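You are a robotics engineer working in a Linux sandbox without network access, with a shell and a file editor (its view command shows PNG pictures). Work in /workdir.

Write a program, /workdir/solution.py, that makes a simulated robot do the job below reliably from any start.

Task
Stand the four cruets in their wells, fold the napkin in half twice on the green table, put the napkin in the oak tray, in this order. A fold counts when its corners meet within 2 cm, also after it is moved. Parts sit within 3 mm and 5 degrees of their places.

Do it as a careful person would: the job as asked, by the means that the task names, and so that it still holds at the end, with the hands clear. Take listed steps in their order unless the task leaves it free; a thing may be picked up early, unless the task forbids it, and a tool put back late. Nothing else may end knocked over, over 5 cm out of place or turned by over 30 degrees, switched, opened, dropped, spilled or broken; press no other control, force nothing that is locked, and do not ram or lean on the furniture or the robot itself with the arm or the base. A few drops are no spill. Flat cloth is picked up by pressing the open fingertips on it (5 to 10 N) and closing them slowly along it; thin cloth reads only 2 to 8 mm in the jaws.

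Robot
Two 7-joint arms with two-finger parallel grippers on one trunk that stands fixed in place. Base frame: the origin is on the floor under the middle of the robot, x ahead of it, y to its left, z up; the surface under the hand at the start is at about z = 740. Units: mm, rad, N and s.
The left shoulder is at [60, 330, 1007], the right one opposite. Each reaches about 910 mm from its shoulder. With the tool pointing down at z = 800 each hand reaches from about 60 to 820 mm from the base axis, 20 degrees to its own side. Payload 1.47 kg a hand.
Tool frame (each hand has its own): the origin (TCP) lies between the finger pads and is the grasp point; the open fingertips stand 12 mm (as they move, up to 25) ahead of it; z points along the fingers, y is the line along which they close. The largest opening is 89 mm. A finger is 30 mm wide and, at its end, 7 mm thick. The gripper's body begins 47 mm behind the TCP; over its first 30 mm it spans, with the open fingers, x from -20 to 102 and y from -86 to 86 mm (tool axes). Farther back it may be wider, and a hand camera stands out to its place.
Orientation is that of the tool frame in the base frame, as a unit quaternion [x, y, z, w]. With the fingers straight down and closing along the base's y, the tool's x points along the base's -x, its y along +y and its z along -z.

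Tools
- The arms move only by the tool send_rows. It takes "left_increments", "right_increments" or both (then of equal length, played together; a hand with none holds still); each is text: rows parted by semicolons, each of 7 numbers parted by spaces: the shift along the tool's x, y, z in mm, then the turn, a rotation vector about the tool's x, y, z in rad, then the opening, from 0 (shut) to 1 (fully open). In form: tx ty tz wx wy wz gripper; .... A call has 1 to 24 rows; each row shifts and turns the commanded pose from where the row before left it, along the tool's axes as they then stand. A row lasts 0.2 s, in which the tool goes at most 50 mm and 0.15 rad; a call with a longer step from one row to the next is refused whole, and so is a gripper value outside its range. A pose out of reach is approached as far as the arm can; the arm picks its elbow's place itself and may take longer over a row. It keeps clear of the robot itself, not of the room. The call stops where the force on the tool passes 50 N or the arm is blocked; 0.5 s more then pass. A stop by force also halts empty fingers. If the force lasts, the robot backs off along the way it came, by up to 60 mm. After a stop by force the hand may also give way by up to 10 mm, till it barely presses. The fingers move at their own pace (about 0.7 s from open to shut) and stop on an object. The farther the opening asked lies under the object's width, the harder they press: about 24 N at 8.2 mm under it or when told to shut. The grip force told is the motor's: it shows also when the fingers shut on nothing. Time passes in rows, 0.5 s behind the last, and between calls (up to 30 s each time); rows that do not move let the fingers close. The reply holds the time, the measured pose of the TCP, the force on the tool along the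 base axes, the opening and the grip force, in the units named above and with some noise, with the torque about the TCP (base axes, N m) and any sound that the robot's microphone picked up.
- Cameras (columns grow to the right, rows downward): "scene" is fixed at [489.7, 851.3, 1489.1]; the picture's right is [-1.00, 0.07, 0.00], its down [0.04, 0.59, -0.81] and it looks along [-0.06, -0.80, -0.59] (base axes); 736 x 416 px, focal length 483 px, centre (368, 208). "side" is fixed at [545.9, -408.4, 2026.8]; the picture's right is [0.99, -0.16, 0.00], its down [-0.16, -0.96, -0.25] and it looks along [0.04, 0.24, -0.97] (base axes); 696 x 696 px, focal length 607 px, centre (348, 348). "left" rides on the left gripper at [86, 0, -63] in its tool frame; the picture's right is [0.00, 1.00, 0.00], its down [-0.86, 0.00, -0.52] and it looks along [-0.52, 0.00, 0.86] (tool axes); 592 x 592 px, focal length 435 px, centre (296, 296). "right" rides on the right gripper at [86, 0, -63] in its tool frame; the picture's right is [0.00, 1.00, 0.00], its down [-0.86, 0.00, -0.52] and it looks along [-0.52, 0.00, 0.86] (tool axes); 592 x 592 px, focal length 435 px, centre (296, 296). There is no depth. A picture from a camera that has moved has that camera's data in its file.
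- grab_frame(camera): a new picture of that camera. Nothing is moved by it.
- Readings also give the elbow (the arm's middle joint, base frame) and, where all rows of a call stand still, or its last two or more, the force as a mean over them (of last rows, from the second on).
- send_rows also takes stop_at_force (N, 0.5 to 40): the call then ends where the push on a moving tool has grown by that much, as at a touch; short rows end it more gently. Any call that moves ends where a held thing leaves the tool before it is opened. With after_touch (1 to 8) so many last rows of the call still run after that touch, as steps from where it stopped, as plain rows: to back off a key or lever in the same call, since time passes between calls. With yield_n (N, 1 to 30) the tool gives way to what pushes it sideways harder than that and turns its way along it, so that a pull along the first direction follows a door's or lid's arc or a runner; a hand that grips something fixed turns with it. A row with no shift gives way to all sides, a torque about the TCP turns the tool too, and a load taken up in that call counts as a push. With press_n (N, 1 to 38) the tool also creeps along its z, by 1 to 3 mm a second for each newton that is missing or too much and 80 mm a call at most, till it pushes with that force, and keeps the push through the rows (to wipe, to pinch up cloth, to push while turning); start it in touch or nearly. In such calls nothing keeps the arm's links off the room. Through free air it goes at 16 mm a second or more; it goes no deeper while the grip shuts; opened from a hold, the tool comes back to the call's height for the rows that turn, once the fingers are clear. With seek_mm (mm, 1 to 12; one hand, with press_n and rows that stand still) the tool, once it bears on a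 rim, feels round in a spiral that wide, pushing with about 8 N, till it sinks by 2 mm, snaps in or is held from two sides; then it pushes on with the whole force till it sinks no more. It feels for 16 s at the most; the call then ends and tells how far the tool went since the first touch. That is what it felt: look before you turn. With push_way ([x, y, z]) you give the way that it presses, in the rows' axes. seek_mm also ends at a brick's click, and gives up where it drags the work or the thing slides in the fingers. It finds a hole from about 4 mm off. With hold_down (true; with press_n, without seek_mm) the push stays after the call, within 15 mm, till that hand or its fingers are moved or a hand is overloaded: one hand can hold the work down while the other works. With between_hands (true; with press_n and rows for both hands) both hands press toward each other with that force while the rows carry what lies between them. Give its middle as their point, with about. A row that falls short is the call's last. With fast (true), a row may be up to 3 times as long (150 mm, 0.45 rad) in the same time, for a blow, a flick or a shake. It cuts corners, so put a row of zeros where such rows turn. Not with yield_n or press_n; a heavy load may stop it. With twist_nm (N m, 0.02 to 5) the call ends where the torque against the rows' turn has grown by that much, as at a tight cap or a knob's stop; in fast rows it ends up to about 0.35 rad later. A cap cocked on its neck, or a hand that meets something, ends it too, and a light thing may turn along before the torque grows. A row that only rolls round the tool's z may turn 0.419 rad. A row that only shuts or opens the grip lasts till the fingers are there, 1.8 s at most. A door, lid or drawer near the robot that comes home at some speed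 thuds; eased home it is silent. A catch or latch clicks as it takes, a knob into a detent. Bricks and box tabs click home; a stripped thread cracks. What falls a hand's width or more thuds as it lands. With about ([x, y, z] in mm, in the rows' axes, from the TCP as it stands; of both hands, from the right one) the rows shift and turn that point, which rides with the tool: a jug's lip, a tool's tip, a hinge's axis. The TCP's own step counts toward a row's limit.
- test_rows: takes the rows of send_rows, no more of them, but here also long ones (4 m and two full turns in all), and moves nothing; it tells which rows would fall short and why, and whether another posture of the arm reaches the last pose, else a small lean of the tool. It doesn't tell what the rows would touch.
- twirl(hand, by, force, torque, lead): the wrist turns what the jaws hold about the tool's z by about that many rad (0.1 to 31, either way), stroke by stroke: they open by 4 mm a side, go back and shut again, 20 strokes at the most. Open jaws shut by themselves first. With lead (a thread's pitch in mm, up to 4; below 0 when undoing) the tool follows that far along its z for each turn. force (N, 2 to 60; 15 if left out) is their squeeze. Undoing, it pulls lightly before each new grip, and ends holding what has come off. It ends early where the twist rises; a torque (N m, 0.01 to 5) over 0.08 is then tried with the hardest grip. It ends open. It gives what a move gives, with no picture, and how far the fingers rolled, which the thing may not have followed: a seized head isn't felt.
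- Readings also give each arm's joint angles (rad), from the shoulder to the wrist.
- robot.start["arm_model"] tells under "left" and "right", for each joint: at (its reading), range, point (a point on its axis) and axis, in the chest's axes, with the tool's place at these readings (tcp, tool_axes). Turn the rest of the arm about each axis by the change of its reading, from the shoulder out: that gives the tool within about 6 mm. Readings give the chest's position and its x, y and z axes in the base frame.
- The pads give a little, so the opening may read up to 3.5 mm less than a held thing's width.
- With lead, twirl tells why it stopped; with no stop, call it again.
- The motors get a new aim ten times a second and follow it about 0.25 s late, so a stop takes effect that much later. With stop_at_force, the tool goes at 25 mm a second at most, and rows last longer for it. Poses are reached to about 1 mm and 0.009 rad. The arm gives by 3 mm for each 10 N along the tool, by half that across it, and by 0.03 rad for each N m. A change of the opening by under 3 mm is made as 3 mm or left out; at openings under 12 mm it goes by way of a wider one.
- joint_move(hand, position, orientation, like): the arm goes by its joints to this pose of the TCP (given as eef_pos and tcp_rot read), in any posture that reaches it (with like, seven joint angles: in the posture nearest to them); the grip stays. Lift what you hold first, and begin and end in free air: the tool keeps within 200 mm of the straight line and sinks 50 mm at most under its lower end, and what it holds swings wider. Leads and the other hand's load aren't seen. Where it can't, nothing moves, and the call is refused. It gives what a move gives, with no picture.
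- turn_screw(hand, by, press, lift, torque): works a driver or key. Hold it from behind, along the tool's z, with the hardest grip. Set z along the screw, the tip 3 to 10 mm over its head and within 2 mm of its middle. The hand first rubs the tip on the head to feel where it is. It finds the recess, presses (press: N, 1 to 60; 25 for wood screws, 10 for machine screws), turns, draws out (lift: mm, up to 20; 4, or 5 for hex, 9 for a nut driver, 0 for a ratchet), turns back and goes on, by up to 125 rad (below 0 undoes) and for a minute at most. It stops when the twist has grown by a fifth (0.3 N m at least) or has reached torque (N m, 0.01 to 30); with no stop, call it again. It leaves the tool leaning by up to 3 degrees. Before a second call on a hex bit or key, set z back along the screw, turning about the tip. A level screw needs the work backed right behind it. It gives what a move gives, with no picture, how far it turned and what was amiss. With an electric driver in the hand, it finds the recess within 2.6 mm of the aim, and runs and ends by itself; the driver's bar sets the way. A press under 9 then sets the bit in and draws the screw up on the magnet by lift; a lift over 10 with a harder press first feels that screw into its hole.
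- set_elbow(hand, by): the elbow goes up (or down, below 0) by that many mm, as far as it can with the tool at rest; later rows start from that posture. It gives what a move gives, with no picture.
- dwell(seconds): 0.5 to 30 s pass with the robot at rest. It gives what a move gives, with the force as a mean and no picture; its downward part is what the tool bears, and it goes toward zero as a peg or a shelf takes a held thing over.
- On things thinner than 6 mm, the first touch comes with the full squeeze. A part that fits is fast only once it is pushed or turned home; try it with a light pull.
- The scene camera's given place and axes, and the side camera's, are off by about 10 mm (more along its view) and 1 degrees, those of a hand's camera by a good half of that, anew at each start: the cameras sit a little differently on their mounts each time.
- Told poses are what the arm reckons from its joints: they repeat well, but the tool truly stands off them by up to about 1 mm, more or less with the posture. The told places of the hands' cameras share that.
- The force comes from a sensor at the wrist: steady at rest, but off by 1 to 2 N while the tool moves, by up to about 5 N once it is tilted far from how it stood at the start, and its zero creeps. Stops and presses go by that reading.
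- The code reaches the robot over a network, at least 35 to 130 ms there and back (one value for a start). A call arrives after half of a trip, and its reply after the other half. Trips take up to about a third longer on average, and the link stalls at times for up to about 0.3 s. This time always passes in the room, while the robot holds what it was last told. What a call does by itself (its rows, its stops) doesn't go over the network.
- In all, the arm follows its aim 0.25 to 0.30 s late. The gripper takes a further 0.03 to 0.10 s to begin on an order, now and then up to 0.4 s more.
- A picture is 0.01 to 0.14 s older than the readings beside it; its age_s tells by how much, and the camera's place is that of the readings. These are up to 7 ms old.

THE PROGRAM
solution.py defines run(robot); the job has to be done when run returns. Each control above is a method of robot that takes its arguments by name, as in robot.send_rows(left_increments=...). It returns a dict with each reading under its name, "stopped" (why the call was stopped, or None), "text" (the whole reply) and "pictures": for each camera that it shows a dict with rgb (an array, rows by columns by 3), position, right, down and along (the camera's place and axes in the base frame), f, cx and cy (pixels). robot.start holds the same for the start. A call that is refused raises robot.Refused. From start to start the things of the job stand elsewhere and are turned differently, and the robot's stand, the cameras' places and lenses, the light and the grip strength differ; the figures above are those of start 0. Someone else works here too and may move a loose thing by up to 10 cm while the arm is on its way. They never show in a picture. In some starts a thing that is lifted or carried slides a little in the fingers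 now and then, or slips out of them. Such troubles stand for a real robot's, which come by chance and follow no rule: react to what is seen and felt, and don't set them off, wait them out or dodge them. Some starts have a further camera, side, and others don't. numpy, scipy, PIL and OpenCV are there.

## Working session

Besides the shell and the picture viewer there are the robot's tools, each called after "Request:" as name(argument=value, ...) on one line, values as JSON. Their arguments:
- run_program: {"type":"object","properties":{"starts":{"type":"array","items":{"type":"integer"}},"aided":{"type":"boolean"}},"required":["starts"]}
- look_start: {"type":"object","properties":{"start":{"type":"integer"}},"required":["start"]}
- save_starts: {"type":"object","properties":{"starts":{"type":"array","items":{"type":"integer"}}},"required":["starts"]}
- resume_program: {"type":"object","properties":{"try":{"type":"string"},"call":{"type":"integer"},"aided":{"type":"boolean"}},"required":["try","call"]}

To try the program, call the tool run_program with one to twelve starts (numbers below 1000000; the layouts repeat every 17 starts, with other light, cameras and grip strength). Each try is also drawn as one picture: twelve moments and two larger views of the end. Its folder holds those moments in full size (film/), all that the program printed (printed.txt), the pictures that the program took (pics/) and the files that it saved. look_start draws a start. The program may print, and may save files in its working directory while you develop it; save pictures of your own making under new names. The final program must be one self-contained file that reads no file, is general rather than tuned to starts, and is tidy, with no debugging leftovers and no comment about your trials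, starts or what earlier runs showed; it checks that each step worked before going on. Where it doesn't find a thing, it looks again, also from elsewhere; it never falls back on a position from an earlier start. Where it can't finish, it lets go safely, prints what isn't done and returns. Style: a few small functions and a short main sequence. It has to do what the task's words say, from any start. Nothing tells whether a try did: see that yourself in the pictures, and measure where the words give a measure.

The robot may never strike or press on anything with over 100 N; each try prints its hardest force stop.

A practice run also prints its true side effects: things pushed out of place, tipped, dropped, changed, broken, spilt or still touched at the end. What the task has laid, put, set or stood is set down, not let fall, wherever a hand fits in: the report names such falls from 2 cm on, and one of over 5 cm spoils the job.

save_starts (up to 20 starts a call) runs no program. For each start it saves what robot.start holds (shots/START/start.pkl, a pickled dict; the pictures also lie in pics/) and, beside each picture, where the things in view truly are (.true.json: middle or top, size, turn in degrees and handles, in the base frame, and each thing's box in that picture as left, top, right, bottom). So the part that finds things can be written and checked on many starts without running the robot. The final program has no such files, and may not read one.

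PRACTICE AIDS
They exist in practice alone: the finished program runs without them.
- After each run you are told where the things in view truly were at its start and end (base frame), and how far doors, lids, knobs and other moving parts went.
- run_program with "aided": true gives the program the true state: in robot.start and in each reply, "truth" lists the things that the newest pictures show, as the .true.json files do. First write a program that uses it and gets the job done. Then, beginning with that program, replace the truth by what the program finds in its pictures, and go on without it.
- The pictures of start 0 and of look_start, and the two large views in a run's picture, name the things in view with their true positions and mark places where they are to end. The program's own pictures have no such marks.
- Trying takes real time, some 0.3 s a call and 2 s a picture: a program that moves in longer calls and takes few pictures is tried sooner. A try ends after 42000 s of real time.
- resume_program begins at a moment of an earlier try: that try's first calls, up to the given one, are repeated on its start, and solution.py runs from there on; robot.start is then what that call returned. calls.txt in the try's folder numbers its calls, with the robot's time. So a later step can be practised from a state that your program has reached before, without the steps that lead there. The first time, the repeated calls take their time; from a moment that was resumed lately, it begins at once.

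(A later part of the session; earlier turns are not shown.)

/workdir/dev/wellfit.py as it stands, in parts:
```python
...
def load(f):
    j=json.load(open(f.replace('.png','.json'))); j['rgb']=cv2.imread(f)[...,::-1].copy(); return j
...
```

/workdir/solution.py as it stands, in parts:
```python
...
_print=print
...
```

View /workdir/v/a.png

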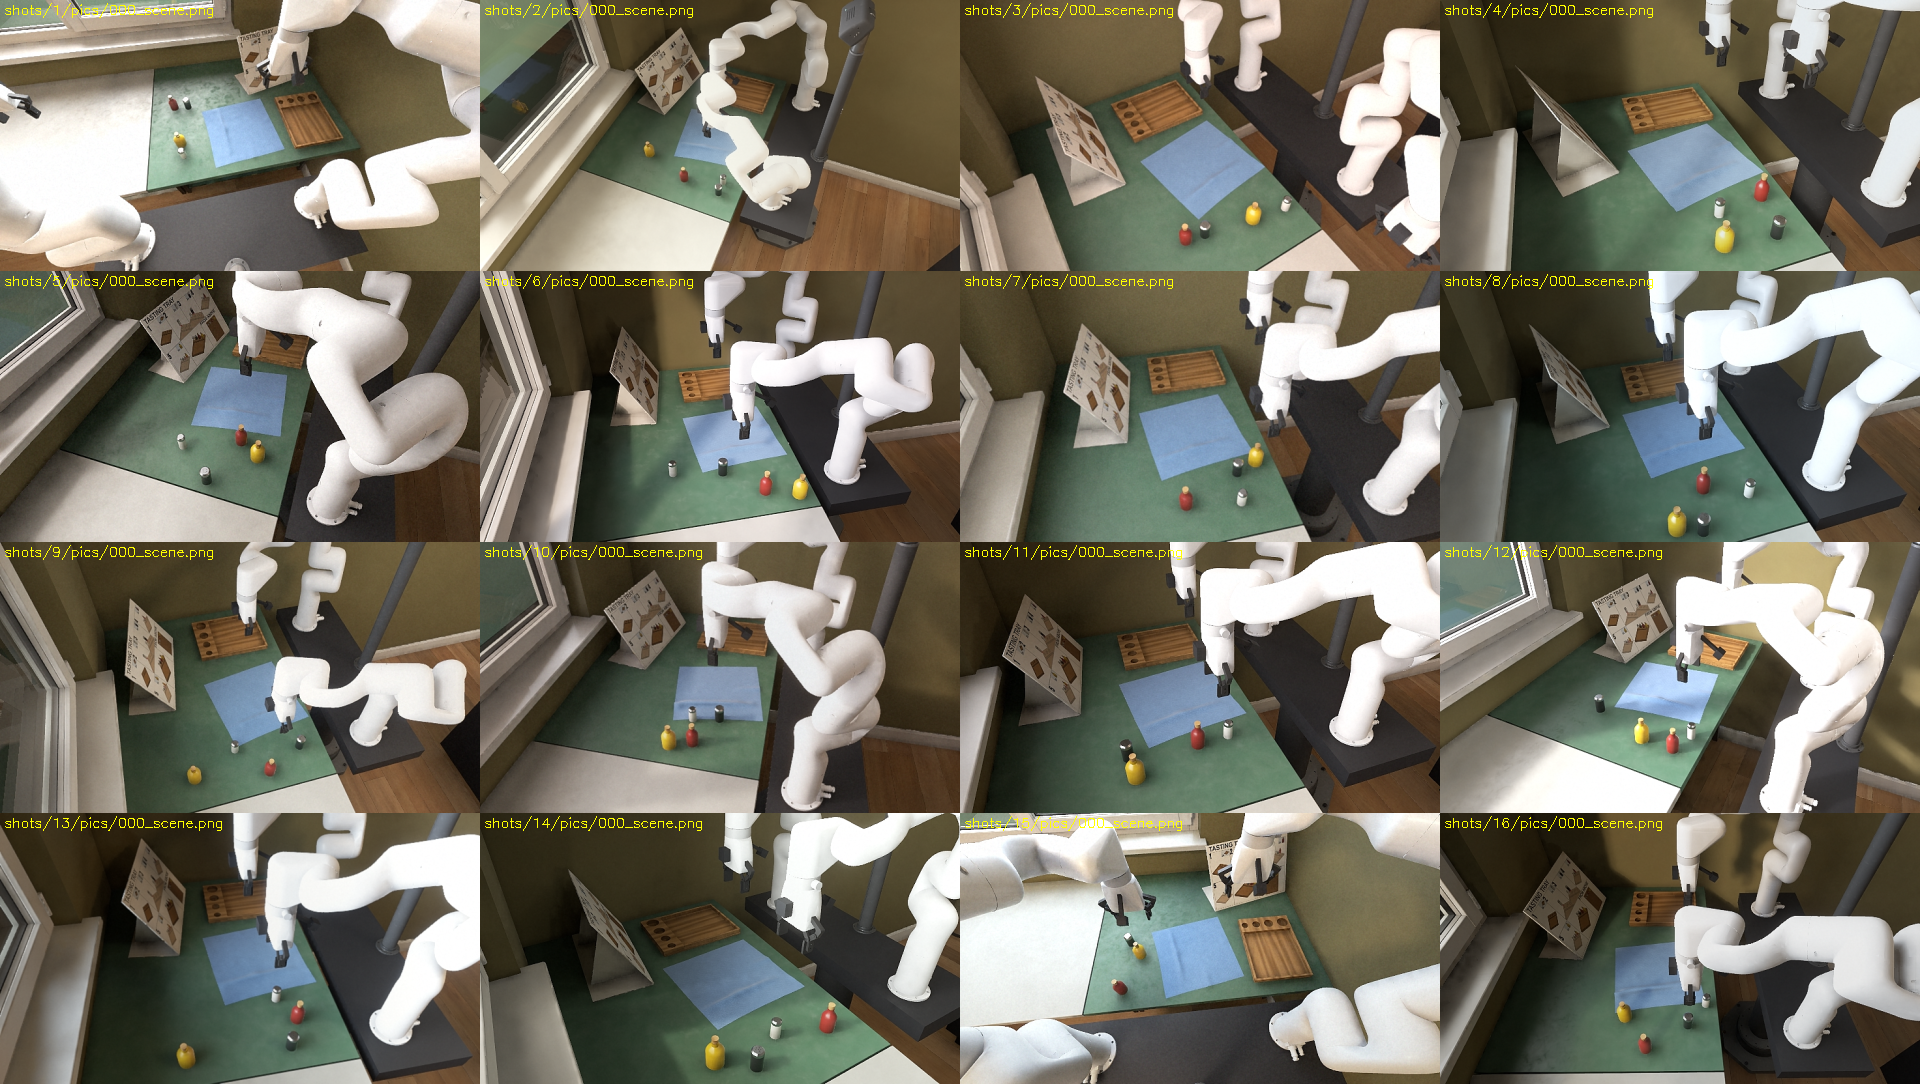

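```bash
mkdir -p /workdir/src; cd /workdir; cat > src/a_core.py <<'E'
"""Stand four cruets in their wells, fold the napkin in half twice and lay it in the tray."""
from dataclasses import dataclass

import cv2
import numpy as np
from scipy.optimize import least_squares
from scipy.spatial.transform import Rotation as Rot

LEFT, RIGHT = "left", "right"
SIDE = {LEFT: 1, RIGHT: -1}
SHOULDER = {LEFT: np.array([60.0, 330.0]), RIGHT: np.array([60.0, -330.0])}
REACH = 685.0           # from the shoulder, with the fingers pointing down
OPEN = 88.9
TABLE = 740.0
UP = np.array([0.0, 0.0, 1.0])
norm = np.linalg.norm


class Failed(Exception):
    """A step could not be finished."""


# ---------------------------------------------------------------- geometry (mm, degrees)

def unit(heading):
    return np.array([np.cos(np.radians(heading)), np.sin(np.radians(heading)), 0.0])


def heading_of(vector):
    return np.degrees(np.arctan2(vector[1], vector[0]))


def wrap(angle):
    return (angle + 180) % 360 - 180


def at(point, z):
    return np.array([point[0], point[1], z], float)


def down(yaw, lean=0.0, toward=0.0):
    """Fingers down, the camera on the side opposite to yaw, the tips leaning toward a heading."""
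    tilt = Rot.from_rotvec(unit(toward - 90) * np.radians(lean))
    return tilt * Rot.from_euler("z", yaw, degrees=True) * Rot.from_quat([0, 1, 0, 0])


def tip(gap):
    """How far the fingertips stand ahead of the TCP at an opening."""
    return np.sqrt(55 ** 2 - (gap / 2 - 9) ** 2) - 30


# ---------------------------------------------------------------- motion

class Bot:
    """The robot with its newest readings; moves are given as poses in the base frame."""

    def __init__(self, robot):
        self.robot = robot
        self.now = dict(robot.start)
        self.asked = {hand: min(OPEN, self.gap(hand)) for hand in SIDE}
        self.mount = {hand: np.zeros(6) for hand in SIDE}

    def pos(self, hand):
        return np.array(self.now[hand + "_eef_pos"], float)

    def rot(self, hand):
        return Rot.from_quat(self.now[hand + "_tcp_rot"])

    def gap(self, hand):
        return self.now[hand + "_finger_gap"]

    def call(self, tool, **args):
        reply = getattr(self.robot, tool)(**args)
        self.now.update(reply)
        return reply.get("stopped")

    def play(self, paths, **options):
        """Run {hand: [(position, rotation, opening), ...]}; gives why it was stopped, or None."""
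        last = {hand: (self.pos(hand), self.rot(hand)) for hand in paths}
        for first in range(0, len(next(iter(paths.values()))), 24):
            args = {}
            for hand, path in paths.items():
                rows = []
                for pos, rot, gap in path[first:first + 24]:
                    back = last[hand][1].inv()
                    row = [*back.apply(pos - last[hand][0]), *(back * rot).as_rotvec(), gap / OPEN]
                    rows.append(" ".join(f"{value:.4f}" for value in row))
                    last[hand], self.asked[hand] = (pos, rot), gap
                args[hand + "_increments"] = ";".join(rows)
            stopped = self.call("send_rows", **args, **options)
            if stopped:
                return stopped
        return None

    def line(self, goals, step=35.0, **options):
        """Go straight to {hand: (position, rotation, opening)}; None leaves a part as it is."""
        legs, rows = {}, 1
        for hand, (pos, rot, gap) in goals.items():
            shift = np.zeros(3) if pos is None else pos - self.pos(hand)
            turn = np.zeros(3) if rot is None else (rot * self.rot(hand).inv()).as_rotvec()
            legs[hand] = shift, turn, self.asked[hand] if gap is None else gap
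            rows = max(rows, int(np.ceil(max(norm(shift) / step, norm(turn) / 0.13))))
        return self.play({hand: [(self.pos(hand) + shift * t, Rot.from_rotvec(turn * t) * self.rot(hand), gap)
                                 for t in np.arange(1, rows + 1) / rows]
                          for hand, (shift, turn, gap) in legs.items()}, **options)

    def go(self, hand, pos=None, rot=None, gap=None, **options):
        return self.line({hand: (pos, rot, gap)}, **options)

    def grip(self, hands, gaps, **options):
        return self.play({hand: [(self.pos(hand), self.rot(hand), gap) for gap in gaps] for hand in hands}, **options)

    def arm(self, hand, joints):
        """The TCP, the tool's axes and the elbow at these joint angles."""
        model = self.robot.start["arm_model"][hand]
        turn, shift, points = np.eye(3), np.array(self.robot.start["chest position"], float), []
        for point, axis, angle in zip(model["point"], model["axis"], np.subtract(joints, model["at"])):
            points.append(turn @ point + shift)
            turn = turn @ cv2.Rodrigues(np.multiply(axis, angle / norm(axis)))[0]
            shift = points[-1] - turn @ point
        return turn @ model["tcp"] + shift, turn @ np.transpose(model["tool_axes"]), points[3]

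    def posture(self, hand, pos, rot, tuck):
        """Joint angles for a pose, with the elbow tucked in by that much toward the other arm."""
        bearing = heading_of(pos[:2] - SHOULDER[hand])
        inward = unit(bearing - 90 * SIDE[hand])[:2]
        roll = wrap(SIDE[hand] * (heading_of(rot.apply([1, 0, 0])) - bearing))
        usual = np.array([np.radians(-SIDE[hand] * bearing) + tuck / 150, 0.5, -tuck / 150, 1.8, 0, 1, np.radians(roll)])

        def misfit(joints):
            tcp, axes, elbow = self.arm(hand, joints)
            return np.r_[tcp - pos, 300 * cv2.Rodrigues(rot.as_matrix() @ axes.T)[0].ravel(),
                         0.05 * ((elbow[:2] - SHOULDER[hand]) @ inward - tuck), joints - usual]
        joints = least_squares(misfit, usual, max_nfev=30).x
        return np.radians(wrap(np.degrees(joints)))

    def swing(self, hand, pos, rot, tuck=0.0):
        """Go by the joints, through free air."""
        pos = np.array(pos, float)
        return self.call("joint_move", hand=hand, position=pos.tolist(), orientation=rot.as_quat().tolist(),
                         like=self.posture(hand, pos, rot, tuck).tolist())
E
cat > dev/log.py <<'E'


# ======== dev
import time, os, json, sys
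sys.stdout_real=sys.stdout
_out=open('log.txt','w'); _print=print
def print(*a): _print(*a,file=_out,flush=True)
np.set_printoptions(precision=1,suppress=True,linewidth=200)
_calls=[0]; _T0=time.time(); _truth=[None]
def startno(): return int(os.getcwd().split('start')[-1].split('_')[0])
_call=Bot.call
def _logged(self,tool,**args):
    try: st=_call(self,tool,**args)
    except Exception as e:
        _calls[0]+=1; print('  #',_calls[0],'REFUSED',tool,str(e)[:200]); raise
    _calls[0]+=1
    if tool=='grab_frame': _truth[0]=self.now.get('truth')
    else:
        ex=[l for l in self.now['text'].split('\n') if not l.startswith(('left_','right_','chest','time_s','head pan')) and 'joints allow' not in l and 'stops so far' not in l]
        if ex: print('  #',_calls[0],self.now.get('time_s'),ex)
    return st
Bot.call=_logged
def say(b,tag,*hands):
    r=b.now
    for h in hands: print(tag,h,'call',_calls[0],'t',r['time_s'],r[h+'_eef_pos'],'F',r[h+'_force'],'gap',r[h+'_finger_gap'],r[h+'_grasp_force'],'elb',[int(x) for x in r[h+'_elbow']],'q',[round(x,1) for x in r[h+'_joint angles']])
def true(name,key='centre'):
    t=[t for t in (_truth[0] or []) if t['name']==name and key in t]
    return t[0] if t else None
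E
cat > dev/c1.py <<'E'
CR=[('salt shaker',28,62,96),('pepper shaker',34,66,41),('vinegar cruet',41,91,-20),('oil cruet',48,91,-87.5)]
META=[]
def snap(b,h,tag):
    b.call('grab_frame',camera=h)
    META.append(dict(call=_calls[0],hand=h,tag=tag,pos=b.now[h+'_eef_pos'],rot=b.now[h+'_tcp_rot'],gap=b.gap(h),truth=_truth[0])); json.dump(META,open('meta.json','w'))
    for t in _truth[0]:
        if 'centre' in t: K[t['name']]=t
K={}
def xy(n): return at(K[n]['centre'],TABLE)
PARK={LEFT:np.array([380,560,1020.]),RIGHT:np.array([485,-230,1080.])}
def free_yaw(h,p,others,d):
    usual=90*SIDE[h]
    def cost(yaw):
        room=min([norm(p+unit(yaw+90)*s-o) for s in(-d/2-30,-d/2,d/2,d/2+30) for o in others]+[75])
        return abs(yaw-usual)/90-room/5
    return min(usual+np.arange(-60,121,10)*SIDE[h],key=cost)
def pick(b,h,name,d,H,others):
    yaw=free_yaw(h,xy(name),others,d)
    b.swing(h,at(xy(name),TABLE+190),down(yaw),0 if h==LEFT else 60); say(b,'hover %d'%yaw,h)
    for i in range(4):
        p=xy(name); b.go(h,at(p,TABLE+H+60),down(yaw),OPEN); snap(b,h,'over '+name)
        if norm(xy(name)-p)<2: break
        print('MOVED',name,p,xy(name))
    p=xy(name); b.go(h,at(p,TABLE+125),down(yaw),d+26)
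    b.go(h,at(p,TABLE+50),down(yaw),stop_at_force=6); snap(b,h,'round '+name)
    b.grip([h],[d+4,0]); say(b,'gripped',h); snap(b,h,'held '+name); print(name,K[name]['centre'],K[name]['tilt'])
    return yaw
def seg(p,a,c):
    t=np.clip((p-a)@(c-a)/((c-a)@(c-a)),0,1); return norm(a+(c-a)*t-p)
def run(robot):
    b=Bot(robot)
    for t in robot.start['truth']:
        if 'centre' in t: K[t['name']]=t
    b.swing(RIGHT,PARK[RIGHT],down(-90),80); say(b,'survey',RIGHT); snap(b,RIGHT,'tray')
    b.swing(LEFT,[500,60,1120],down(90),0); say(b,'survey',LEFT); snap(b,LEFT,'cruets'); b.call('grab_frame',camera='scene')
    for t in _truth[0]:
        if 'centre' in t: K[t['name']]=t
    b.swing(LEFT,PARK[LEFT],down(90),0)
    tray=xy('oak tray'); strip=tray+[120,0,0]
    b.swing(RIGHT,at(strip+[0,30,0],930),down(-90),130); say(b,'cal',RIGHT); snap(b,RIGHT,'cal')
    b.go(RIGHT,at(strip+[-30,0,0],930),down(-180)); say(b,'cal',RIGHT); snap(b,RIGHT,'cal')
    b.go(RIGHT,at(strip+[0,-30,0],930),down(-260)); say(b,'cal',RIGHT); snap(b,RIGHT,'cal')
    b.go(RIGHT,at(strip+[0,30,0],840),down(-260)); say(b,'cal',RIGHT); snap(b,RIGHT,'cal')
    b.go(RIGHT,at(strip+[0,0,0],840),down(-175));b.go(RIGHT,at(strip+[0,0,0],840),down(-90)); say(b,'cal',RIGHT); snap(b,RIGHT,'cal')
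    b.go(RIGHT,at(strip+[0,100,0],900)); say(b,'cal',RIGHT)
    for i,(name,d,H,wy) in enumerate(CR):
        others=[xy(c[0]) for c in CR[i+1:]]
        if norm(xy(name)[:2]-SHOULDER[RIGHT])>REACH:
            poly=np.array(K['napkin']['own_corners'],np.float32)[:,:2].copy()
            ok=[p for p in (np.array([x,y,TABLE]) for x in range(200,760,10) for y in range(-40,400,10)) if norm(p[:2]-SHOULDER[RIGHT])<REACH and 280<norm(p[:2]-SHOULDER[LEFT])<REACH and p[0]>tray[0]-170 and p[1]<tray[1]+743 and cv2.pointPolygonTest(poly,(p[0],p[1]),True)<-28 and all(norm(p-o)>80 for o in others)]
            spot=min(ok,key=lambda p:norm(p-xy(name))) if ok else xy('napkin')
            if b.pos(RIGHT)[1]>-200: b.swing(RIGHT,PARK[RIGHT],down(-90),80)
            pick(b,LEFT,name,d,H,others); p=b.pos(LEFT); yaw=free_yaw(LEFT,spot,others,d)
            lift=115 if any(seg(o,at(p,TABLE),spot)<75 for o in others) else 25
            b.go(LEFT,p+UP*lift); st=b.go(LEFT,at(spot,p[2]+lift),down(yaw),step=30); say(b,'carried %d'%lift,LEFT); snap(b,LEFT,'carried '+name); print(name,K[name]['centre'],K[name]['tilt'])
            b.go(LEFT,at(spot,p[2]+12)); b.go(LEFT,at(spot,p[2]-3),stop_at_force=4,step=3); say(b,'set',LEFT)
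            b.grip([LEFT],[d+24]); b.go(LEFT,at(spot,TABLE+170)); snap(b,LEFT,'relayed '+name); print(name,K[name]['centre'],K[name]['tilt'])
            b.swing(LEFT,PARK[LEFT],down(90),0)
        pick(b,RIGHT,name,d,H,others); p=b.pos(RIGHT)
        well=xy('oak tray')+[120,wy,0]; way=np.array([well[0]-70,tray[1]+150,TABLE])
        lift=115 if any(seg(o,at(p,TABLE),way)<75 for o in others) else 40
        b.go(RIGHT,p+UP*lift); b.go(RIGHT,at(way,p[2]+lift),down(-90),step=30); say(b,'carried %d'%lift,RIGHT)
        b.go(RIGHT,at(well+[-70,0,0],p[2]+lift),down(-90),step=30); say(b,'beside',RIGHT); snap(b,RIGHT,'beside '+name); print(name,K[name]['centre'],K[name]['tilt'])
        b.go(RIGHT,at(well+[-70,0,0],764+50+80),down(-90),step=30)
        b.go(RIGHT,at(well,764+50+80),down(-90),step=30); say(b,'above',RIGHT); snap(b,RIGHT,'above '+name); print(name,K[name]['centre'],K[name]['tilt'])
        well=xy('oak tray')+[120,wy,0]
        b.go(RIGHT,at(well,764+50+10),down(-90)); b.go(RIGHT,at(well,764+50+10),down(-90)); snap(b,RIGHT,'near '+name)
        b.go(RIGHT,at(well,748+50-6),down(-90),stop_at_force=5,step=3); say(b,'inserted',RIGHT)
        if b.pos(RIGHT)[2]>748+50+5:
            b.grip([RIGHT],[0]*3,press_n=10,seek_mm=6); say(b,'sought',RIGHT)
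        b.grip([RIGHT],[d+16]); b.go(RIGHT,at(b.pos(RIGHT),748+H+60)); say(b,'left it',RIGHT); snap(b,RIGHT,'placed '+name); print('PLACED',name,np.array(K[name]['centre'])-xy('oak tray'),K[name]['tilt'],'tray',K['oak tray']['centre'],K['oak tray']['yaw'])
        b.go(RIGHT,at(strip+[-20,130,0],910)); say(b,'away',RIGHT)
    b.swing(RIGHT,PARK[RIGHT],down(-90),80); snap(b,RIGHT,'tray')
    b.swing(RIGHT,[500,100,1120],down(-90),0); snap(b,RIGHT,'napkin')
    print('real',time.time()-_T0,b.now['time_s'])
E
cat src/a_core.py dev/log.py dev/c1.py > solution.py
python - <<'E'
import sys,pickle,time; sys.path.insert(0,'src')
from a_core import *
class R: start=pickle.load(open('shots/0/start.pkl','rb'))
b=Bot(R)
np.set_printoptions(precision=2,suppress=True)
for g in (0,28,46,88.9): print(tip(g),12+np.sqrt(55**2-(35.465-(88.9-g)/2)**2)-42.04)
for h,p,yaw,t in [(RIGHT,[485,-230,1080],-90,80),(LEFT,[500,60,1120],90,0),(LEFT,[380,560,1020],90,0),(RIGHT,[630,-520,900],-90,130),(RIGHT,[530,-250,930],-90,130),(RIGHT,[340,300,930],-90,60),(LEFT,[251,401,930],90,0),(LEFT,[766,340,930],90,0),(RIGHT,[500,100,1120],-90,0),(LEFT,[772,210,930],90,0)]:
    t0=time.time(); q=b.posture(h,np.array(p,float),down(yaw),t); tcp,ax,el=b.arm(h,q); print(h,p,q,tcp-p,el,round(time.time()-t0,2))
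E
```

```text
24.258639865002145 24.221125817660656
24.772255750516614 24.730884372995114
23.1883445878888 23.14439409262834
12.051129592437825 11.998479694203972
right [485, -230, 1080] [-0.92 -0.29  0.99  1.87  0.25  1.44 -1.55] [-0.03 -0.   -0.  ] [  60.11 -258.18 1295.74] 0.02
left [500, 60, 1120] [ 0.55  0.16  0.    1.41 -0.    1.57 -1.02] [-0.  0. -0.] [ 143.48  278.72 1287.95] 0.01
left [380, 560, 1020] [-0.62 -0.28 -0.    2.18 -0.    1.25 -2.19] [ 0.  0. -0.] [  34.63  311.76 1302.92] 0.02
right [630, -520, 900] [ 0.45  0.81 -1.1   1.52  0.74  1.28 -2.32] [-0.    0.01 -0.  ] [ 286.03 -272.74 1191.79] 0.01
right [530, -250, 930] [ 1.53  0.5  -1.52  2.05  0.55  1.13 -1.81] [ 0.01  0.   -0.  ] [ 118.3  -190.32 1263.13] 0.01
right [340, 300, 930] [ 1.46  1.04 -0.84  0.76  0.7   1.55 -0.64] [-0.05 -0.07 -0.02] [ 127.46  -65.72 1125.84] 0.01
left [251, 401, 930] [-0.36 -1.02 -0.    2.89 -0.    1.27 -1.93] [0.01 0.   0.  ] [-148.35  252.55 1205.  ] 0.01
left [766, 340, 930] [-0.02  1.13  0.    0.41 -0.    1.6  -1.58] [-2.11 -0.03 -0.57] [ 347.02  334.04 1085.24] 0.03
right [500, 100, 1120] [ 0.77  0.76  0.    0.49 -0.    1.9  -0.8 ] [-0.08 -0.07 -0.07] [ 230.98 -162.83 1183.98] 0.02
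left [772, 210, 930] [ 0.17  1.14  0.    0.4  -0.    1.57 -1.4 ] [-10.55   1.78  -2.8 ] [ 343.78  282.12 1082.55] 0.03
```

```bash
cd /workdir; python - <<'E'
s=open('dev/c1.py').read()
s=s.replace('''def free_yaw(h,p,others,d):
    usual=90*SIDE[h]
''','''def free_yaw(h,p,others,d,lean=0):
    usual=90*SIDE[h]; span=np.arange(-60,121,10)
    if lean: usual=heading_of(p[:2]-SHOULDER[h])+180; span=np.arange(-40,41,10)
''').replace("usual+np.arange(-60,121,10)*SIDE[h]","usual+span*SIDE[h]")
s=s.replace('''    yaw=free_yaw(h,xy(name),others,d)
    b.swing(h,at(xy(name),TABLE+190),down(yaw),0 if h==LEFT else 60)''','''    lean=max(0,norm(xy(name)[:2]-SHOULDER[h])-REACH)/3.0; lean+=8*(lean>0)
    yaw=free_yaw(h,xy(name),others,d,lean); R=down(yaw,lean,yaw+180)
    b.swing(h,at(xy(name),TABLE+190),R,0 if h==LEFT else 60)''')
a=s.index('    for i in range(4):'); e=s.index('def seg')
s=s[:a]+s[a:e].replace('down(yaw)','R').replace('return yaw','return lean')+s[e:]
s=s.replace("pick(b,LEFT,name,d,H,others); p=","lean=pick(b,LEFT,name,d,H,others); p=").replace("at(spot,p[2]+lift),down(yaw),step=30)","at(spot,p[2]+lift),down(yaw,lean,yaw+180),step=30)")
open('dev/c1.py','w').write(s)
E
cat src/a_core.py dev/log.py dev/c1.py > solution.py; python -c "import ast;ast.parse(open('solution.py').read())"; sed -n '/def pick/,/def seg/p' solution.py
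```

```text
def pick(b,h,name,d,H,others):
    lean=max(0,norm(xy(name)[:2]-SHOULDER[h])-REACH)/3.0; lean+=8*(lean>0)
    yaw=free_yaw(h,xy(name),others,d,lean); R=down(yaw,lean,yaw+180)
    b.swing(h,at(xy(name),TABLE+190),R,0 if h==LEFT else 60); say(b,'hover %d'%yaw,h)
    for i in range(4):
        p=xy(name); b.go(h,at(p,TABLE+H+60),R,OPEN); snap(b,h,'over '+name)
        if norm(xy(name)-p)<2: break
        print('MOVED',name,p,xy(name))
    p=xy(name); b.go(h,at(p,TABLE+125),R,d+26)
    b.go(h,at(p,TABLE+50),R,stop_at_force=6); snap(b,h,'round '+name)
    b.grip([h],[d+4,0]); say(b,'gripped',h); snap(b,h,'held '+name); print(name,K[name]['centre'],K[name]['tilt'])
    return lean
def seg(p,a,c):
```

Request:
run_program(starts=[1700,1701,1702,1703,1704,1705,1706,1707,1709,1710,1712,1716], aided=true)

```text
start 1700: the program ran to its end; ended at 251 s after 166 calls; force stops 0; side effects: none; picture: runs/012_start1700/film.png
truly, at the start (base frame, mm): salt shaker middle [670.0, 241.0, 771.0], turned 95.0 degrees; pepper shaker middle [401.0, 217.0, 773.0], turned 11.0 degrees; vinegar cruet middle [487.0, 240.0, 785.0], turned -128.0 degrees; oil cruet middle [587.0, 194.0, 785.0], turned 138.0 degrees; napkin middle [531.0, -85.0, 741.0], its own corners [[723.0, -226.0, 741.0], [671.0, 106.0, 741.0], [339.0, 54.0, 741.0], [387.0, -273.0, 741.0]], 100% lying open; green table top [695.0, -133.0, 740.0], turned 90.0 degrees; oak tray top [474.0, -430.0, 748.0], turned 90.0 degrees; oak tray middle [510.0, -430.0, 752.0], turned -90.0 degrees
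truly, at the end (base frame, mm): salt shaker middle [631.0, -329.0, 779.0], turned 123.0 degrees; pepper shaker middle [399.0, 216.0, 773.0], turned 6.0 degrees; vinegar cruet middle [631.0, -442.0, 793.0], turned -146.0 degrees; oil cruet middle [630.0, -511.0, 793.0], turned 138.0 degrees; napkin middle [531.0, -85.0, 741.0], its own corners [[723.0, -226.0, 741.0], [671.0, 106.0, 741.0], [339.0, 54.0, 741.0], [387.0, -273.0, 741.0]], 100% lying open; green table top [695.0, -133.0, 740.0], turned 90.0 degrees; oak tray top [475.0, -425.0, 748.0], turned 90.0 degrees

start 1701: the program ran to its end; ended at 204 s after 148 calls; force stops 0; side effects: none; picture: runs/012_start1701/film.png
truly, at the start (base frame, mm): salt shaker middle [371.0, 152.0, 771.0], turned -142.0 degrees; pepper shaker middle [664.0, 115.0, 773.0], turned 132.0 degrees; vinegar cruet middle [674.0, 187.0, 785.0], turned 78.0 degrees; oil cruet middle [439.0, 161.0, 785.0], turned 8.0 degrees; napkin middle [467.0, -134.0, 741.0], its own corners [[650.0, -287.0, 741.0], [619.0, 48.0, 741.0], [284.0, 17.0, 741.0], [312.0, -313.0, 741.0]], 100% lying open; green table top [645.0, -183.0, 740.0], turned 90.0 degrees; oak tray top [424.0, -480.0, 748.0], turned 90.0 degrees; oak tray middle [460.0, -480.0, 752.0], turned -90.0 degrees
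truly, at the end (base frame, mm): salt shaker middle [580.0, -384.0, 779.0], turned -61.0 degrees; pepper shaker middle [581.0, -438.0, 781.0], turned 144.0 degrees; vinegar cruet middle [580.0, -501.0, 793.0], turned 78.0 degrees; oil cruet middle [580.0, -567.0, 793.0], turned 10.0 degrees; napkin middle [467.0, -134.0, 741.0], its own corners [[650.0, -287.0, 741.0], [619.0, 48.0, 741.0], [284.0, 17.0, 741.0], [312.0, -313.0, 741.0]], 100% lying open; green table top [645.0, -183.0, 740.0], turned 90.0 degrees; oak tray top [424.0, -480.0, 748.0], turned 90.0 degrees

start 1702: the program ran to its end; ended at 242 s after 187 calls; force stops 0; side effects: pressed on wallx- with the arm or base; picture: runs/012_start1702/film.png
truly, at the start (base frame, mm): salt shaker middle [296.0, 328.0, 771.0], turned -48.0 degrees; pepper shaker middle [296.0, 390.0, 773.0], turned -177.0 degrees; vinegar cruet middle [480.0, 376.0, 785.0], turned 64.0 degrees; oil cruet middle [706.0, 302.0, 785.0], turned 84.0 degrees; napkin middle [445.0, 82.0, 741.0], its own corners [[636.0, -60.0, 741.0], [586.0, 273.0, 741.0], [254.0, 222.0, 741.0], [300.0, -105.0, 741.0]], 100% lying open; green table top [595.0, 17.0, 740.0], turned 90.0 degrees; oak tray top [374.0, -280.0, 748.0], turned 90.0 degrees; oak tray middle [410.0, -280.0, 752.0], turned -90.0 degrees
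truly, at the end (base frame, mm): salt shaker middle [529.0, -187.0, 779.0], turned -49.0 degrees; pepper shaker middle [529.0, -243.0, 781.0], turned -170.0 degrees; vinegar cruet middle [529.0, -302.0, 793.0], turned 57.0 degrees; oil cruet middle [528.0, -371.0, 793.0], turned 146.0 degrees; napkin middle [445.0, 82.0, 741.0], its own corners [[636.0, -60.0, 741.0], [586.0, 273.0, 741.0], [254.0, 222.0, 741.0], [300.0, -105.0, 741.0]], 100% lying open; green table top [595.0, 17.0, 740.0], turned 90.0 degrees; oak tray top [372.0, -282.0, 748.0], turned 90.0 degrees

start 1703: the program ran to its end; ended at 212 s after 165 calls; force stops 0; side effects: none; picture: runs/012_start1703/film.png
truly, at the start (base frame, mm): salt shaker middle [350.0, 285.0, 771.0], turned 160.0 degrees; pepper shaker middle [638.0, 226.0, 773.0], turned -82.0 degrees; vinegar cruet middle [701.0, 211.0, 785.0], turned -20.0 degrees; oil cruet middle [471.0, 261.0, 785.0], turned -67.0 degrees; napkin middle [494.0, -27.0, 741.0], its own corners [[690.0, -162.0, 741.0], [627.0, 168.0, 741.0], [298.0, 106.0, 741.0], [356.0, -219.0, 741.0]], 100% lying open; green table top [695.0, -83.0, 740.0], turned 90.0 degrees; oak tray top [474.0, -380.0, 748.0], turned 90.0 degrees; oak tray middle [510.0, -380.0, 752.0], turned -90.0 degrees; tray leaflet middle [867.0, -306.0, 873.0], turned -92.0 degrees
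truly, at the end (base frame, mm): salt shaker middle [630.0, -283.0, 779.0], turned 160.0 degrees; pepper shaker middle [630.0, -339.0, 781.0], turned -162.0 degrees; vinegar cruet middle [630.0, -400.0, 793.0], turned -21.0 degrees; oil cruet middle [630.0, -466.0, 793.0], turned -67.0 degrees; napkin middle [494.0, -27.0, 741.0], its own corners [[690.0, -162.0, 741.0], [627.0, 168.0, 741.0], [298.0, 106.0, 741.0], [356.0, -219.0, 741.0]], 100% lying open; green table top [695.0, -83.0, 740.0], turned 90.0 degrees; oak tray top [474.0, -380.0, 748.0], turned 90.0 degrees

start 1704: the program ran to its end; ended at 227 s after 166 calls; force stops 0; side effects: none; picture: runs/012_start1704/film.png
truly, at the start (base frame, mm): salt shaker middle [575.0, 254.0, 771.0], turned 114.0 degrees; pepper shaker middle [456.0, 369.0, 773.0], turned 58.0 degrees; vinegar cruet middle [427.0, 229.0, 785.0], turned -125.0 degrees; oil cruet middle [605.0, 356.0, 785.0], turned -62.0 degrees; napkin middle [563.0, 6.0, 741.0], its own corners [[766.0, -120.0, 741.0], [689.0, 205.0, 741.0], [362.0, 130.0, 741.0], [435.0, -193.0, 741.0]], 100% lying open; green table top [745.0, -33.0, 740.0], turned 90.0 degrees; oak tray top [524.0, -330.0, 748.0], turned 90.0 degrees; oak tray middle [560.0, -330.0, 752.0], turned -90.0 degrees
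truly, at the end (base frame, mm): salt shaker middle [680.0, -233.0, 779.0], turned 115.0 degrees; pepper shaker middle [680.0, -288.0, 781.0], turned 56.0 degrees; vinegar cruet middle [681.0, -349.0, 793.0], turned -125.0 degrees; oil cruet middle [681.0, -416.0, 793.0], turned -62.0 degrees; napkin middle [563.0, 6.0, 741.0], its own corners [[766.0, -120.0, 741.0], [689.0, 205.0, 741.0], [362.0, 130.0, 741.0], [435.0, -193.0, 741.0]], 100% lying open; green table top [745.0, -33.0, 740.0], turned 90.0 degrees; oak tray top [524.0, -330.0, 748.0], turned 90.0 degrees

start 1705: the program ran to its end; ended at 211 s after 149 calls; force stops 0; side effects: none; picture: runs/012_start1705/film.png
truly, at the start (base frame, mm): salt shaker middle [573.0, 268.0, 771.0], turned 22.0 degrees; pepper shaker middle [443.0, 366.0, 773.0], turned 58.0 degrees; vinegar cruet middle [382.0, 187.0, 785.0], turned 175.0 degrees; oil cruet middle [310.0, 232.0, 785.0], turned -35.0 degrees; napkin middle [445.0, -18.0, 741.0], its own corners [[636.0, -160.0, 741.0], [586.0, 173.0, 741.0], [254.0, 122.0, 741.0], [300.0, -205.0, 741.0]], 100% lying open; green table top [595.0, -83.0, 740.0], turned 90.0 degrees; oak tray top [374.0, -380.0, 748.0], turned 90.0 degrees; oak tray middle [410.0, -380.0, 752.0], turned -90.0 degrees; tray leaflet middle [770.0, -246.0, 873.0], turned -98.0 degrees
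truly, at the end (base frame, mm): salt shaker middle [534.0, -281.0, 779.0], turned 21.0 degrees; pepper shaker middle [533.0, -337.0, 781.0], turned 58.0 degrees; vinegar cruet middle [532.0, -398.0, 793.0], turned 174.0 degrees; oil cruet middle [532.0, -463.0, 793.0], turned -34.0 degrees; napkin middle [445.0, -18.0, 741.0], its own corners [[636.0, -160.0, 741.0], [586.0, 173.0, 741.0], [254.0, 122.0, 741.0], [300.0, -205.0, 741.0]], 100% lying open; green table top [595.0, -83.0, 740.0], turned 90.0 degrees; oak tray top [377.0, -375.0, 748.0], turned 89.0 degrees

start 1706: the program ran to its end; ended at 239 s after 184 calls; force stops 0; side effects: none; picture: runs/012_start1706/film.png
truly, at the start (base frame, mm): salt shaker middle [663.0, 227.0, 771.0], turned 57.0 degrees; pepper shaker middle [487.0, 255.0, 773.0], turned 172.0 degrees; vinegar cruet middle [361.0, 366.0, 785.0], turned -7.0 degrees; oil cruet middle [251.0, 401.0, 785.0], turned -129.0 degrees; napkin middle [408.0, 55.0, 741.0], its own corners [[592.0, -96.0, 741.0], [558.0, 238.0, 741.0], [224.0, 204.0, 741.0], [254.0, -125.0, 741.0]], 100% lying open; green table top [595.0, -33.0, 740.0], turned 90.0 degrees; oak tray top [374.0, -330.0, 748.0], turned 90.0 degrees; oak tray middle [410.0, -330.0, 752.0], turned -90.0 degrees; tray leaflet middle [780.0, -297.0, 873.0], turned -95.0 degrees
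truly, at the end (base frame, mm): salt shaker middle [530.0, -233.0, 779.0], turned 56.0 degrees; pepper shaker middle [531.0, -287.0, 781.0], turned 172.0 degrees; vinegar cruet middle [530.0, -347.0, 793.0], turned -12.0 degrees; oil cruet middle [530.0, -417.0, 793.0], turned -125.0 degrees; napkin middle [408.0, 55.0, 741.0], its own corners [[592.0, -96.0, 741.0], [558.0, 238.0, 741.0], [224.0, 204.0, 741.0], [254.0, -125.0, 741.0]], 100% lying open; green table top [595.0, -33.0, 740.0], turned 90.0 degrees; oak tray top [374.0, -329.0, 748.0], turned 90.0 degrees

start 1707: the program ran to its end; ended at 197 s after 149 calls; force stops 0; side effects: none; picture: runs/012_start1707/film.png
truly, at the start (base frame, mm): salt shaker middle [503.0, 254.0, 771.0], turned 40.0 degrees; pepper shaker middle [486.0, 147.0, 773.0], turned 158.0 degrees; vinegar cruet middle [672.0, 227.0, 785.0], turned -104.0 degrees; oil cruet middle [411.0, 114.0, 785.0], turned 61.0 degrees; napkin middle [595.0, -68.0, 741.0], its own corners [[786.0, -210.0, 741.0], [736.0, 123.0, 741.0], [404.0, 72.0, 741.0], [450.0, -255.0, 741.0]], 100% lying open; green table top [745.0, -133.0, 740.0], turned 90.0 degrees; oak tray top [524.0, -430.0, 748.0], turned 90.0 degrees; oak tray middle [560.0, -430.0, 752.0], turned -90.0 degrees
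truly, at the end (base frame, mm): salt shaker middle [681.0, -333.0, 779.0], turned 41.0 degrees; pepper shaker middle [681.0, -387.0, 781.0], turned -152.0 degrees; vinegar cruet middle [681.0, -450.0, 793.0], turned -103.0 degrees; oil cruet middle [680.0, -516.0, 793.0], turned 57.0 degrees; napkin middle [595.0, -68.0, 741.0], its own corners [[786.0, -210.0, 741.0], [736.0, 123.0, 741.0], [404.0, 72.0, 741.0], [450.0, -255.0, 741.0]], 100% lying open; green table top [745.0, -133.0, 740.0], turned 90.0 degrees; oak tray top [524.0, -429.0, 748.0], turned 90.0 degrees

start 1709: the program ran to its end; ended at 242 s after 184 calls; force stops 0; side effects: none; picture: runs/012_start1709/film.png
truly, at the start (base frame, mm): salt shaker middle [593.0, 268.0, 771.0], turned 111.0 degrees; pepper shaker middle [343.0, 316.0, 773.0], turned -168.0 degrees; vinegar cruet middle [490.0, 387.0, 785.0], turned 0.0 degrees; oil cruet middle [766.0, 340.0, 785.0], turned -51.0 degrees; napkin middle [447.0, 63.0, 741.0], its own corners [[642.0, -75.0, 741.0], [583.0, 256.0, 741.0], [254.0, 198.0, 741.0], [307.0, -129.0, 741.0]], 100% lying open; green table top [645.0, -33.0, 740.0], turned 90.0 degrees; oak tray top [424.0, -330.0, 748.0], turned 90.0 degrees; oak tray middle [460.0, -330.0, 752.0], turned -90.0 degrees; tray leaflet middle [850.0, -193.0, 873.0], turned -98.0 degrees
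truly, at the end (base frame, mm): salt shaker middle [578.0, -236.0, 779.0], turned 170.0 degrees; pepper shaker middle [578.0, -291.0, 781.0], turned -169.0 degrees; vinegar cruet middle [578.0, -351.0, 793.0], turned 0.0 degrees; oil cruet middle [578.0, -419.0, 793.0], turned -143.0 degrees; napkin middle [447.0, 63.0, 741.0], its own corners [[642.0, -75.0, 741.0], [583.0, 256.0, 741.0], [254.0, 198.0, 741.0], [307.0, -129.0, 741.0]], 100% lying open; green table top [645.0, -33.0, 740.0], turned 90.0 degrees; oak tray top [422.0, -332.0, 748.0], turned 90.0 degrees

start 1710: the program ran to its end; ended at 171 s after 132 calls; force stops 0; side effects: none; picture: runs/012_start1710/film.png
truly, at the start (base frame, mm): salt shaker middle [468.0, 98.0, 772.0], turned -145.0 degrees; pepper shaker middle [372.0, 79.0, 774.0], turned -16.0 degrees; vinegar cruet middle [440.0, 207.0, 785.0], turned 92.0 degrees; oil cruet middle [516.0, 232.0, 785.0], turned -21.0 degrees; napkin middle [410.0, -77.0, 742.0], its own corners [[610.0, -204.0, 741.0], [540.0, 114.0, 741.0], [213.0, 50.0, 741.0], [278.0, -273.0, 741.0]], 98% lying open; green table top [595.0, -183.0, 740.0], turned 90.0 degrees; oak tray top [374.0, -480.0, 748.0], turned 90.0 degrees; oak tray middle [410.0, -480.0, 752.0], turned -90.0 degrees
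truly, at the end (base frame, mm): salt shaker middle [529.0, -385.0, 779.0], turned -102.0 degrees; pepper shaker middle [530.0, -440.0, 781.0], turned -13.0 degrees; vinegar cruet middle [529.0, -501.0, 793.0], turned 142.0 degrees; oil cruet middle [530.0, -569.0, 793.0], turned -19.0 degrees; napkin middle [410.0, -76.0, 741.0], its own corners [[610.0, -204.0, 741.0], [537.0, 124.0, 741.0], [210.0, 51.0, 741.0], [278.0, -273.0, 741.0]], 100% lying open; green table top [595.0, -183.0, 740.0], turned 90.0 degrees; oak tray top [374.0, -481.0, 748.0], turned 90.0 degrees

start 1712: the program ran to its end; ended at 215 s after 166 calls; force stops 0; side effects: none; picture: runs/012_start1712/film.png
truly, at the start (base frame, mm): salt shaker middle [403.0, 198.0, 771.0], turned -10.0 degrees; pepper shaker middle [772.0, 210.0, 773.0], turned -160.0 degrees; vinegar cruet middle [435.0, 279.0, 785.0], turned -93.0 degrees; oil cruet middle [553.0, 280.0, 785.0], turned 90.0 degrees; napkin middle [595.0, -18.0, 741.0], its own corners [[786.0, -160.0, 741.0], [736.0, 173.0, 741.0], [404.0, 122.0, 741.0], [450.0, -205.0, 741.0]], 100% lying open; green table top [745.0, -83.0, 740.0], turned 90.0 degrees; oak tray top [524.0, -380.0, 748.0], turned 90.0 degrees; oak tray middle [560.0, -380.0, 752.0], turned -90.0 degrees
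truly, at the end (base frame, mm): salt shaker middle [680.0, -292.0, 779.0], turned -11.0 degrees; pepper shaker middle [679.0, -347.0, 781.0], turned 119.0 degrees; vinegar cruet middle [680.0, -407.0, 793.0], turned -63.0 degrees; oil cruet middle [679.0, -455.0, 795.0], turned 132.0 degrees; napkin middle [595.0, -18.0, 741.0], its own corners [[786.0, -160.0, 741.0], [736.0, 173.0, 741.0], [404.0, 122.0, 741.0], [450.0, -205.0, 741.0]], 100% lying open; green table top [745.0, -83.0, 740.0], turned 90.0 degrees; oak tray top [523.0, -386.0, 748.0], turned 90.0 degrees

start 1716: the program ran to its end; ended at 215 s after 165 calls; force stops 0; side effects: none; picture: runs/012_start1716/film.png
truly, at the start (base frame, mm): salt shaker middle [389.0, 217.0, 771.0], turned 177.0 degrees; pepper shaker middle [458.0, 300.0, 773.0], turned -67.0 degrees; vinegar cruet middle [601.0, 382.0, 785.0], turned -100.0 degrees; oil cruet middle [683.0, 264.0, 785.0], turned 56.0 degrees; napkin middle [578.0, 68.0, 742.0], its own corners [[768.0, -73.0, 741.0], [723.0, 249.0, 741.0], [390.0, 204.0, 740.0], [432.0, -116.0, 741.0]], 98% lying open; green table top [745.0, -33.0, 740.0], turned 90.0 degrees; oak tray top [524.0, -330.0, 748.0], turned 90.0 degrees; oak tray middle [560.0, -330.0, 752.0], turned -90.0 degrees
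truly, at the end (base frame, mm): salt shaker middle [680.0, -233.0, 779.0], turned 176.0 degrees; pepper shaker middle [680.0, -288.0, 781.0], turned -66.0 degrees; vinegar cruet middle [681.0, -350.0, 793.0], turned -101.0 degrees; oil cruet middle [680.0, -418.0, 793.0], turned 56.0 degrees; napkin middle [578.0, 70.0, 741.0], its own corners [[768.0, -73.0, 741.0], [720.0, 259.0, 741.0], [388.0, 211.0, 741.0], [432.0, -117.0, 741.0]], 100% lying open; green table top [745.0, -33.0, 740.0], turned 90.0 degrees; oak tray top [524.0, -330.0, 748.0], turned 90.0 degrees
```

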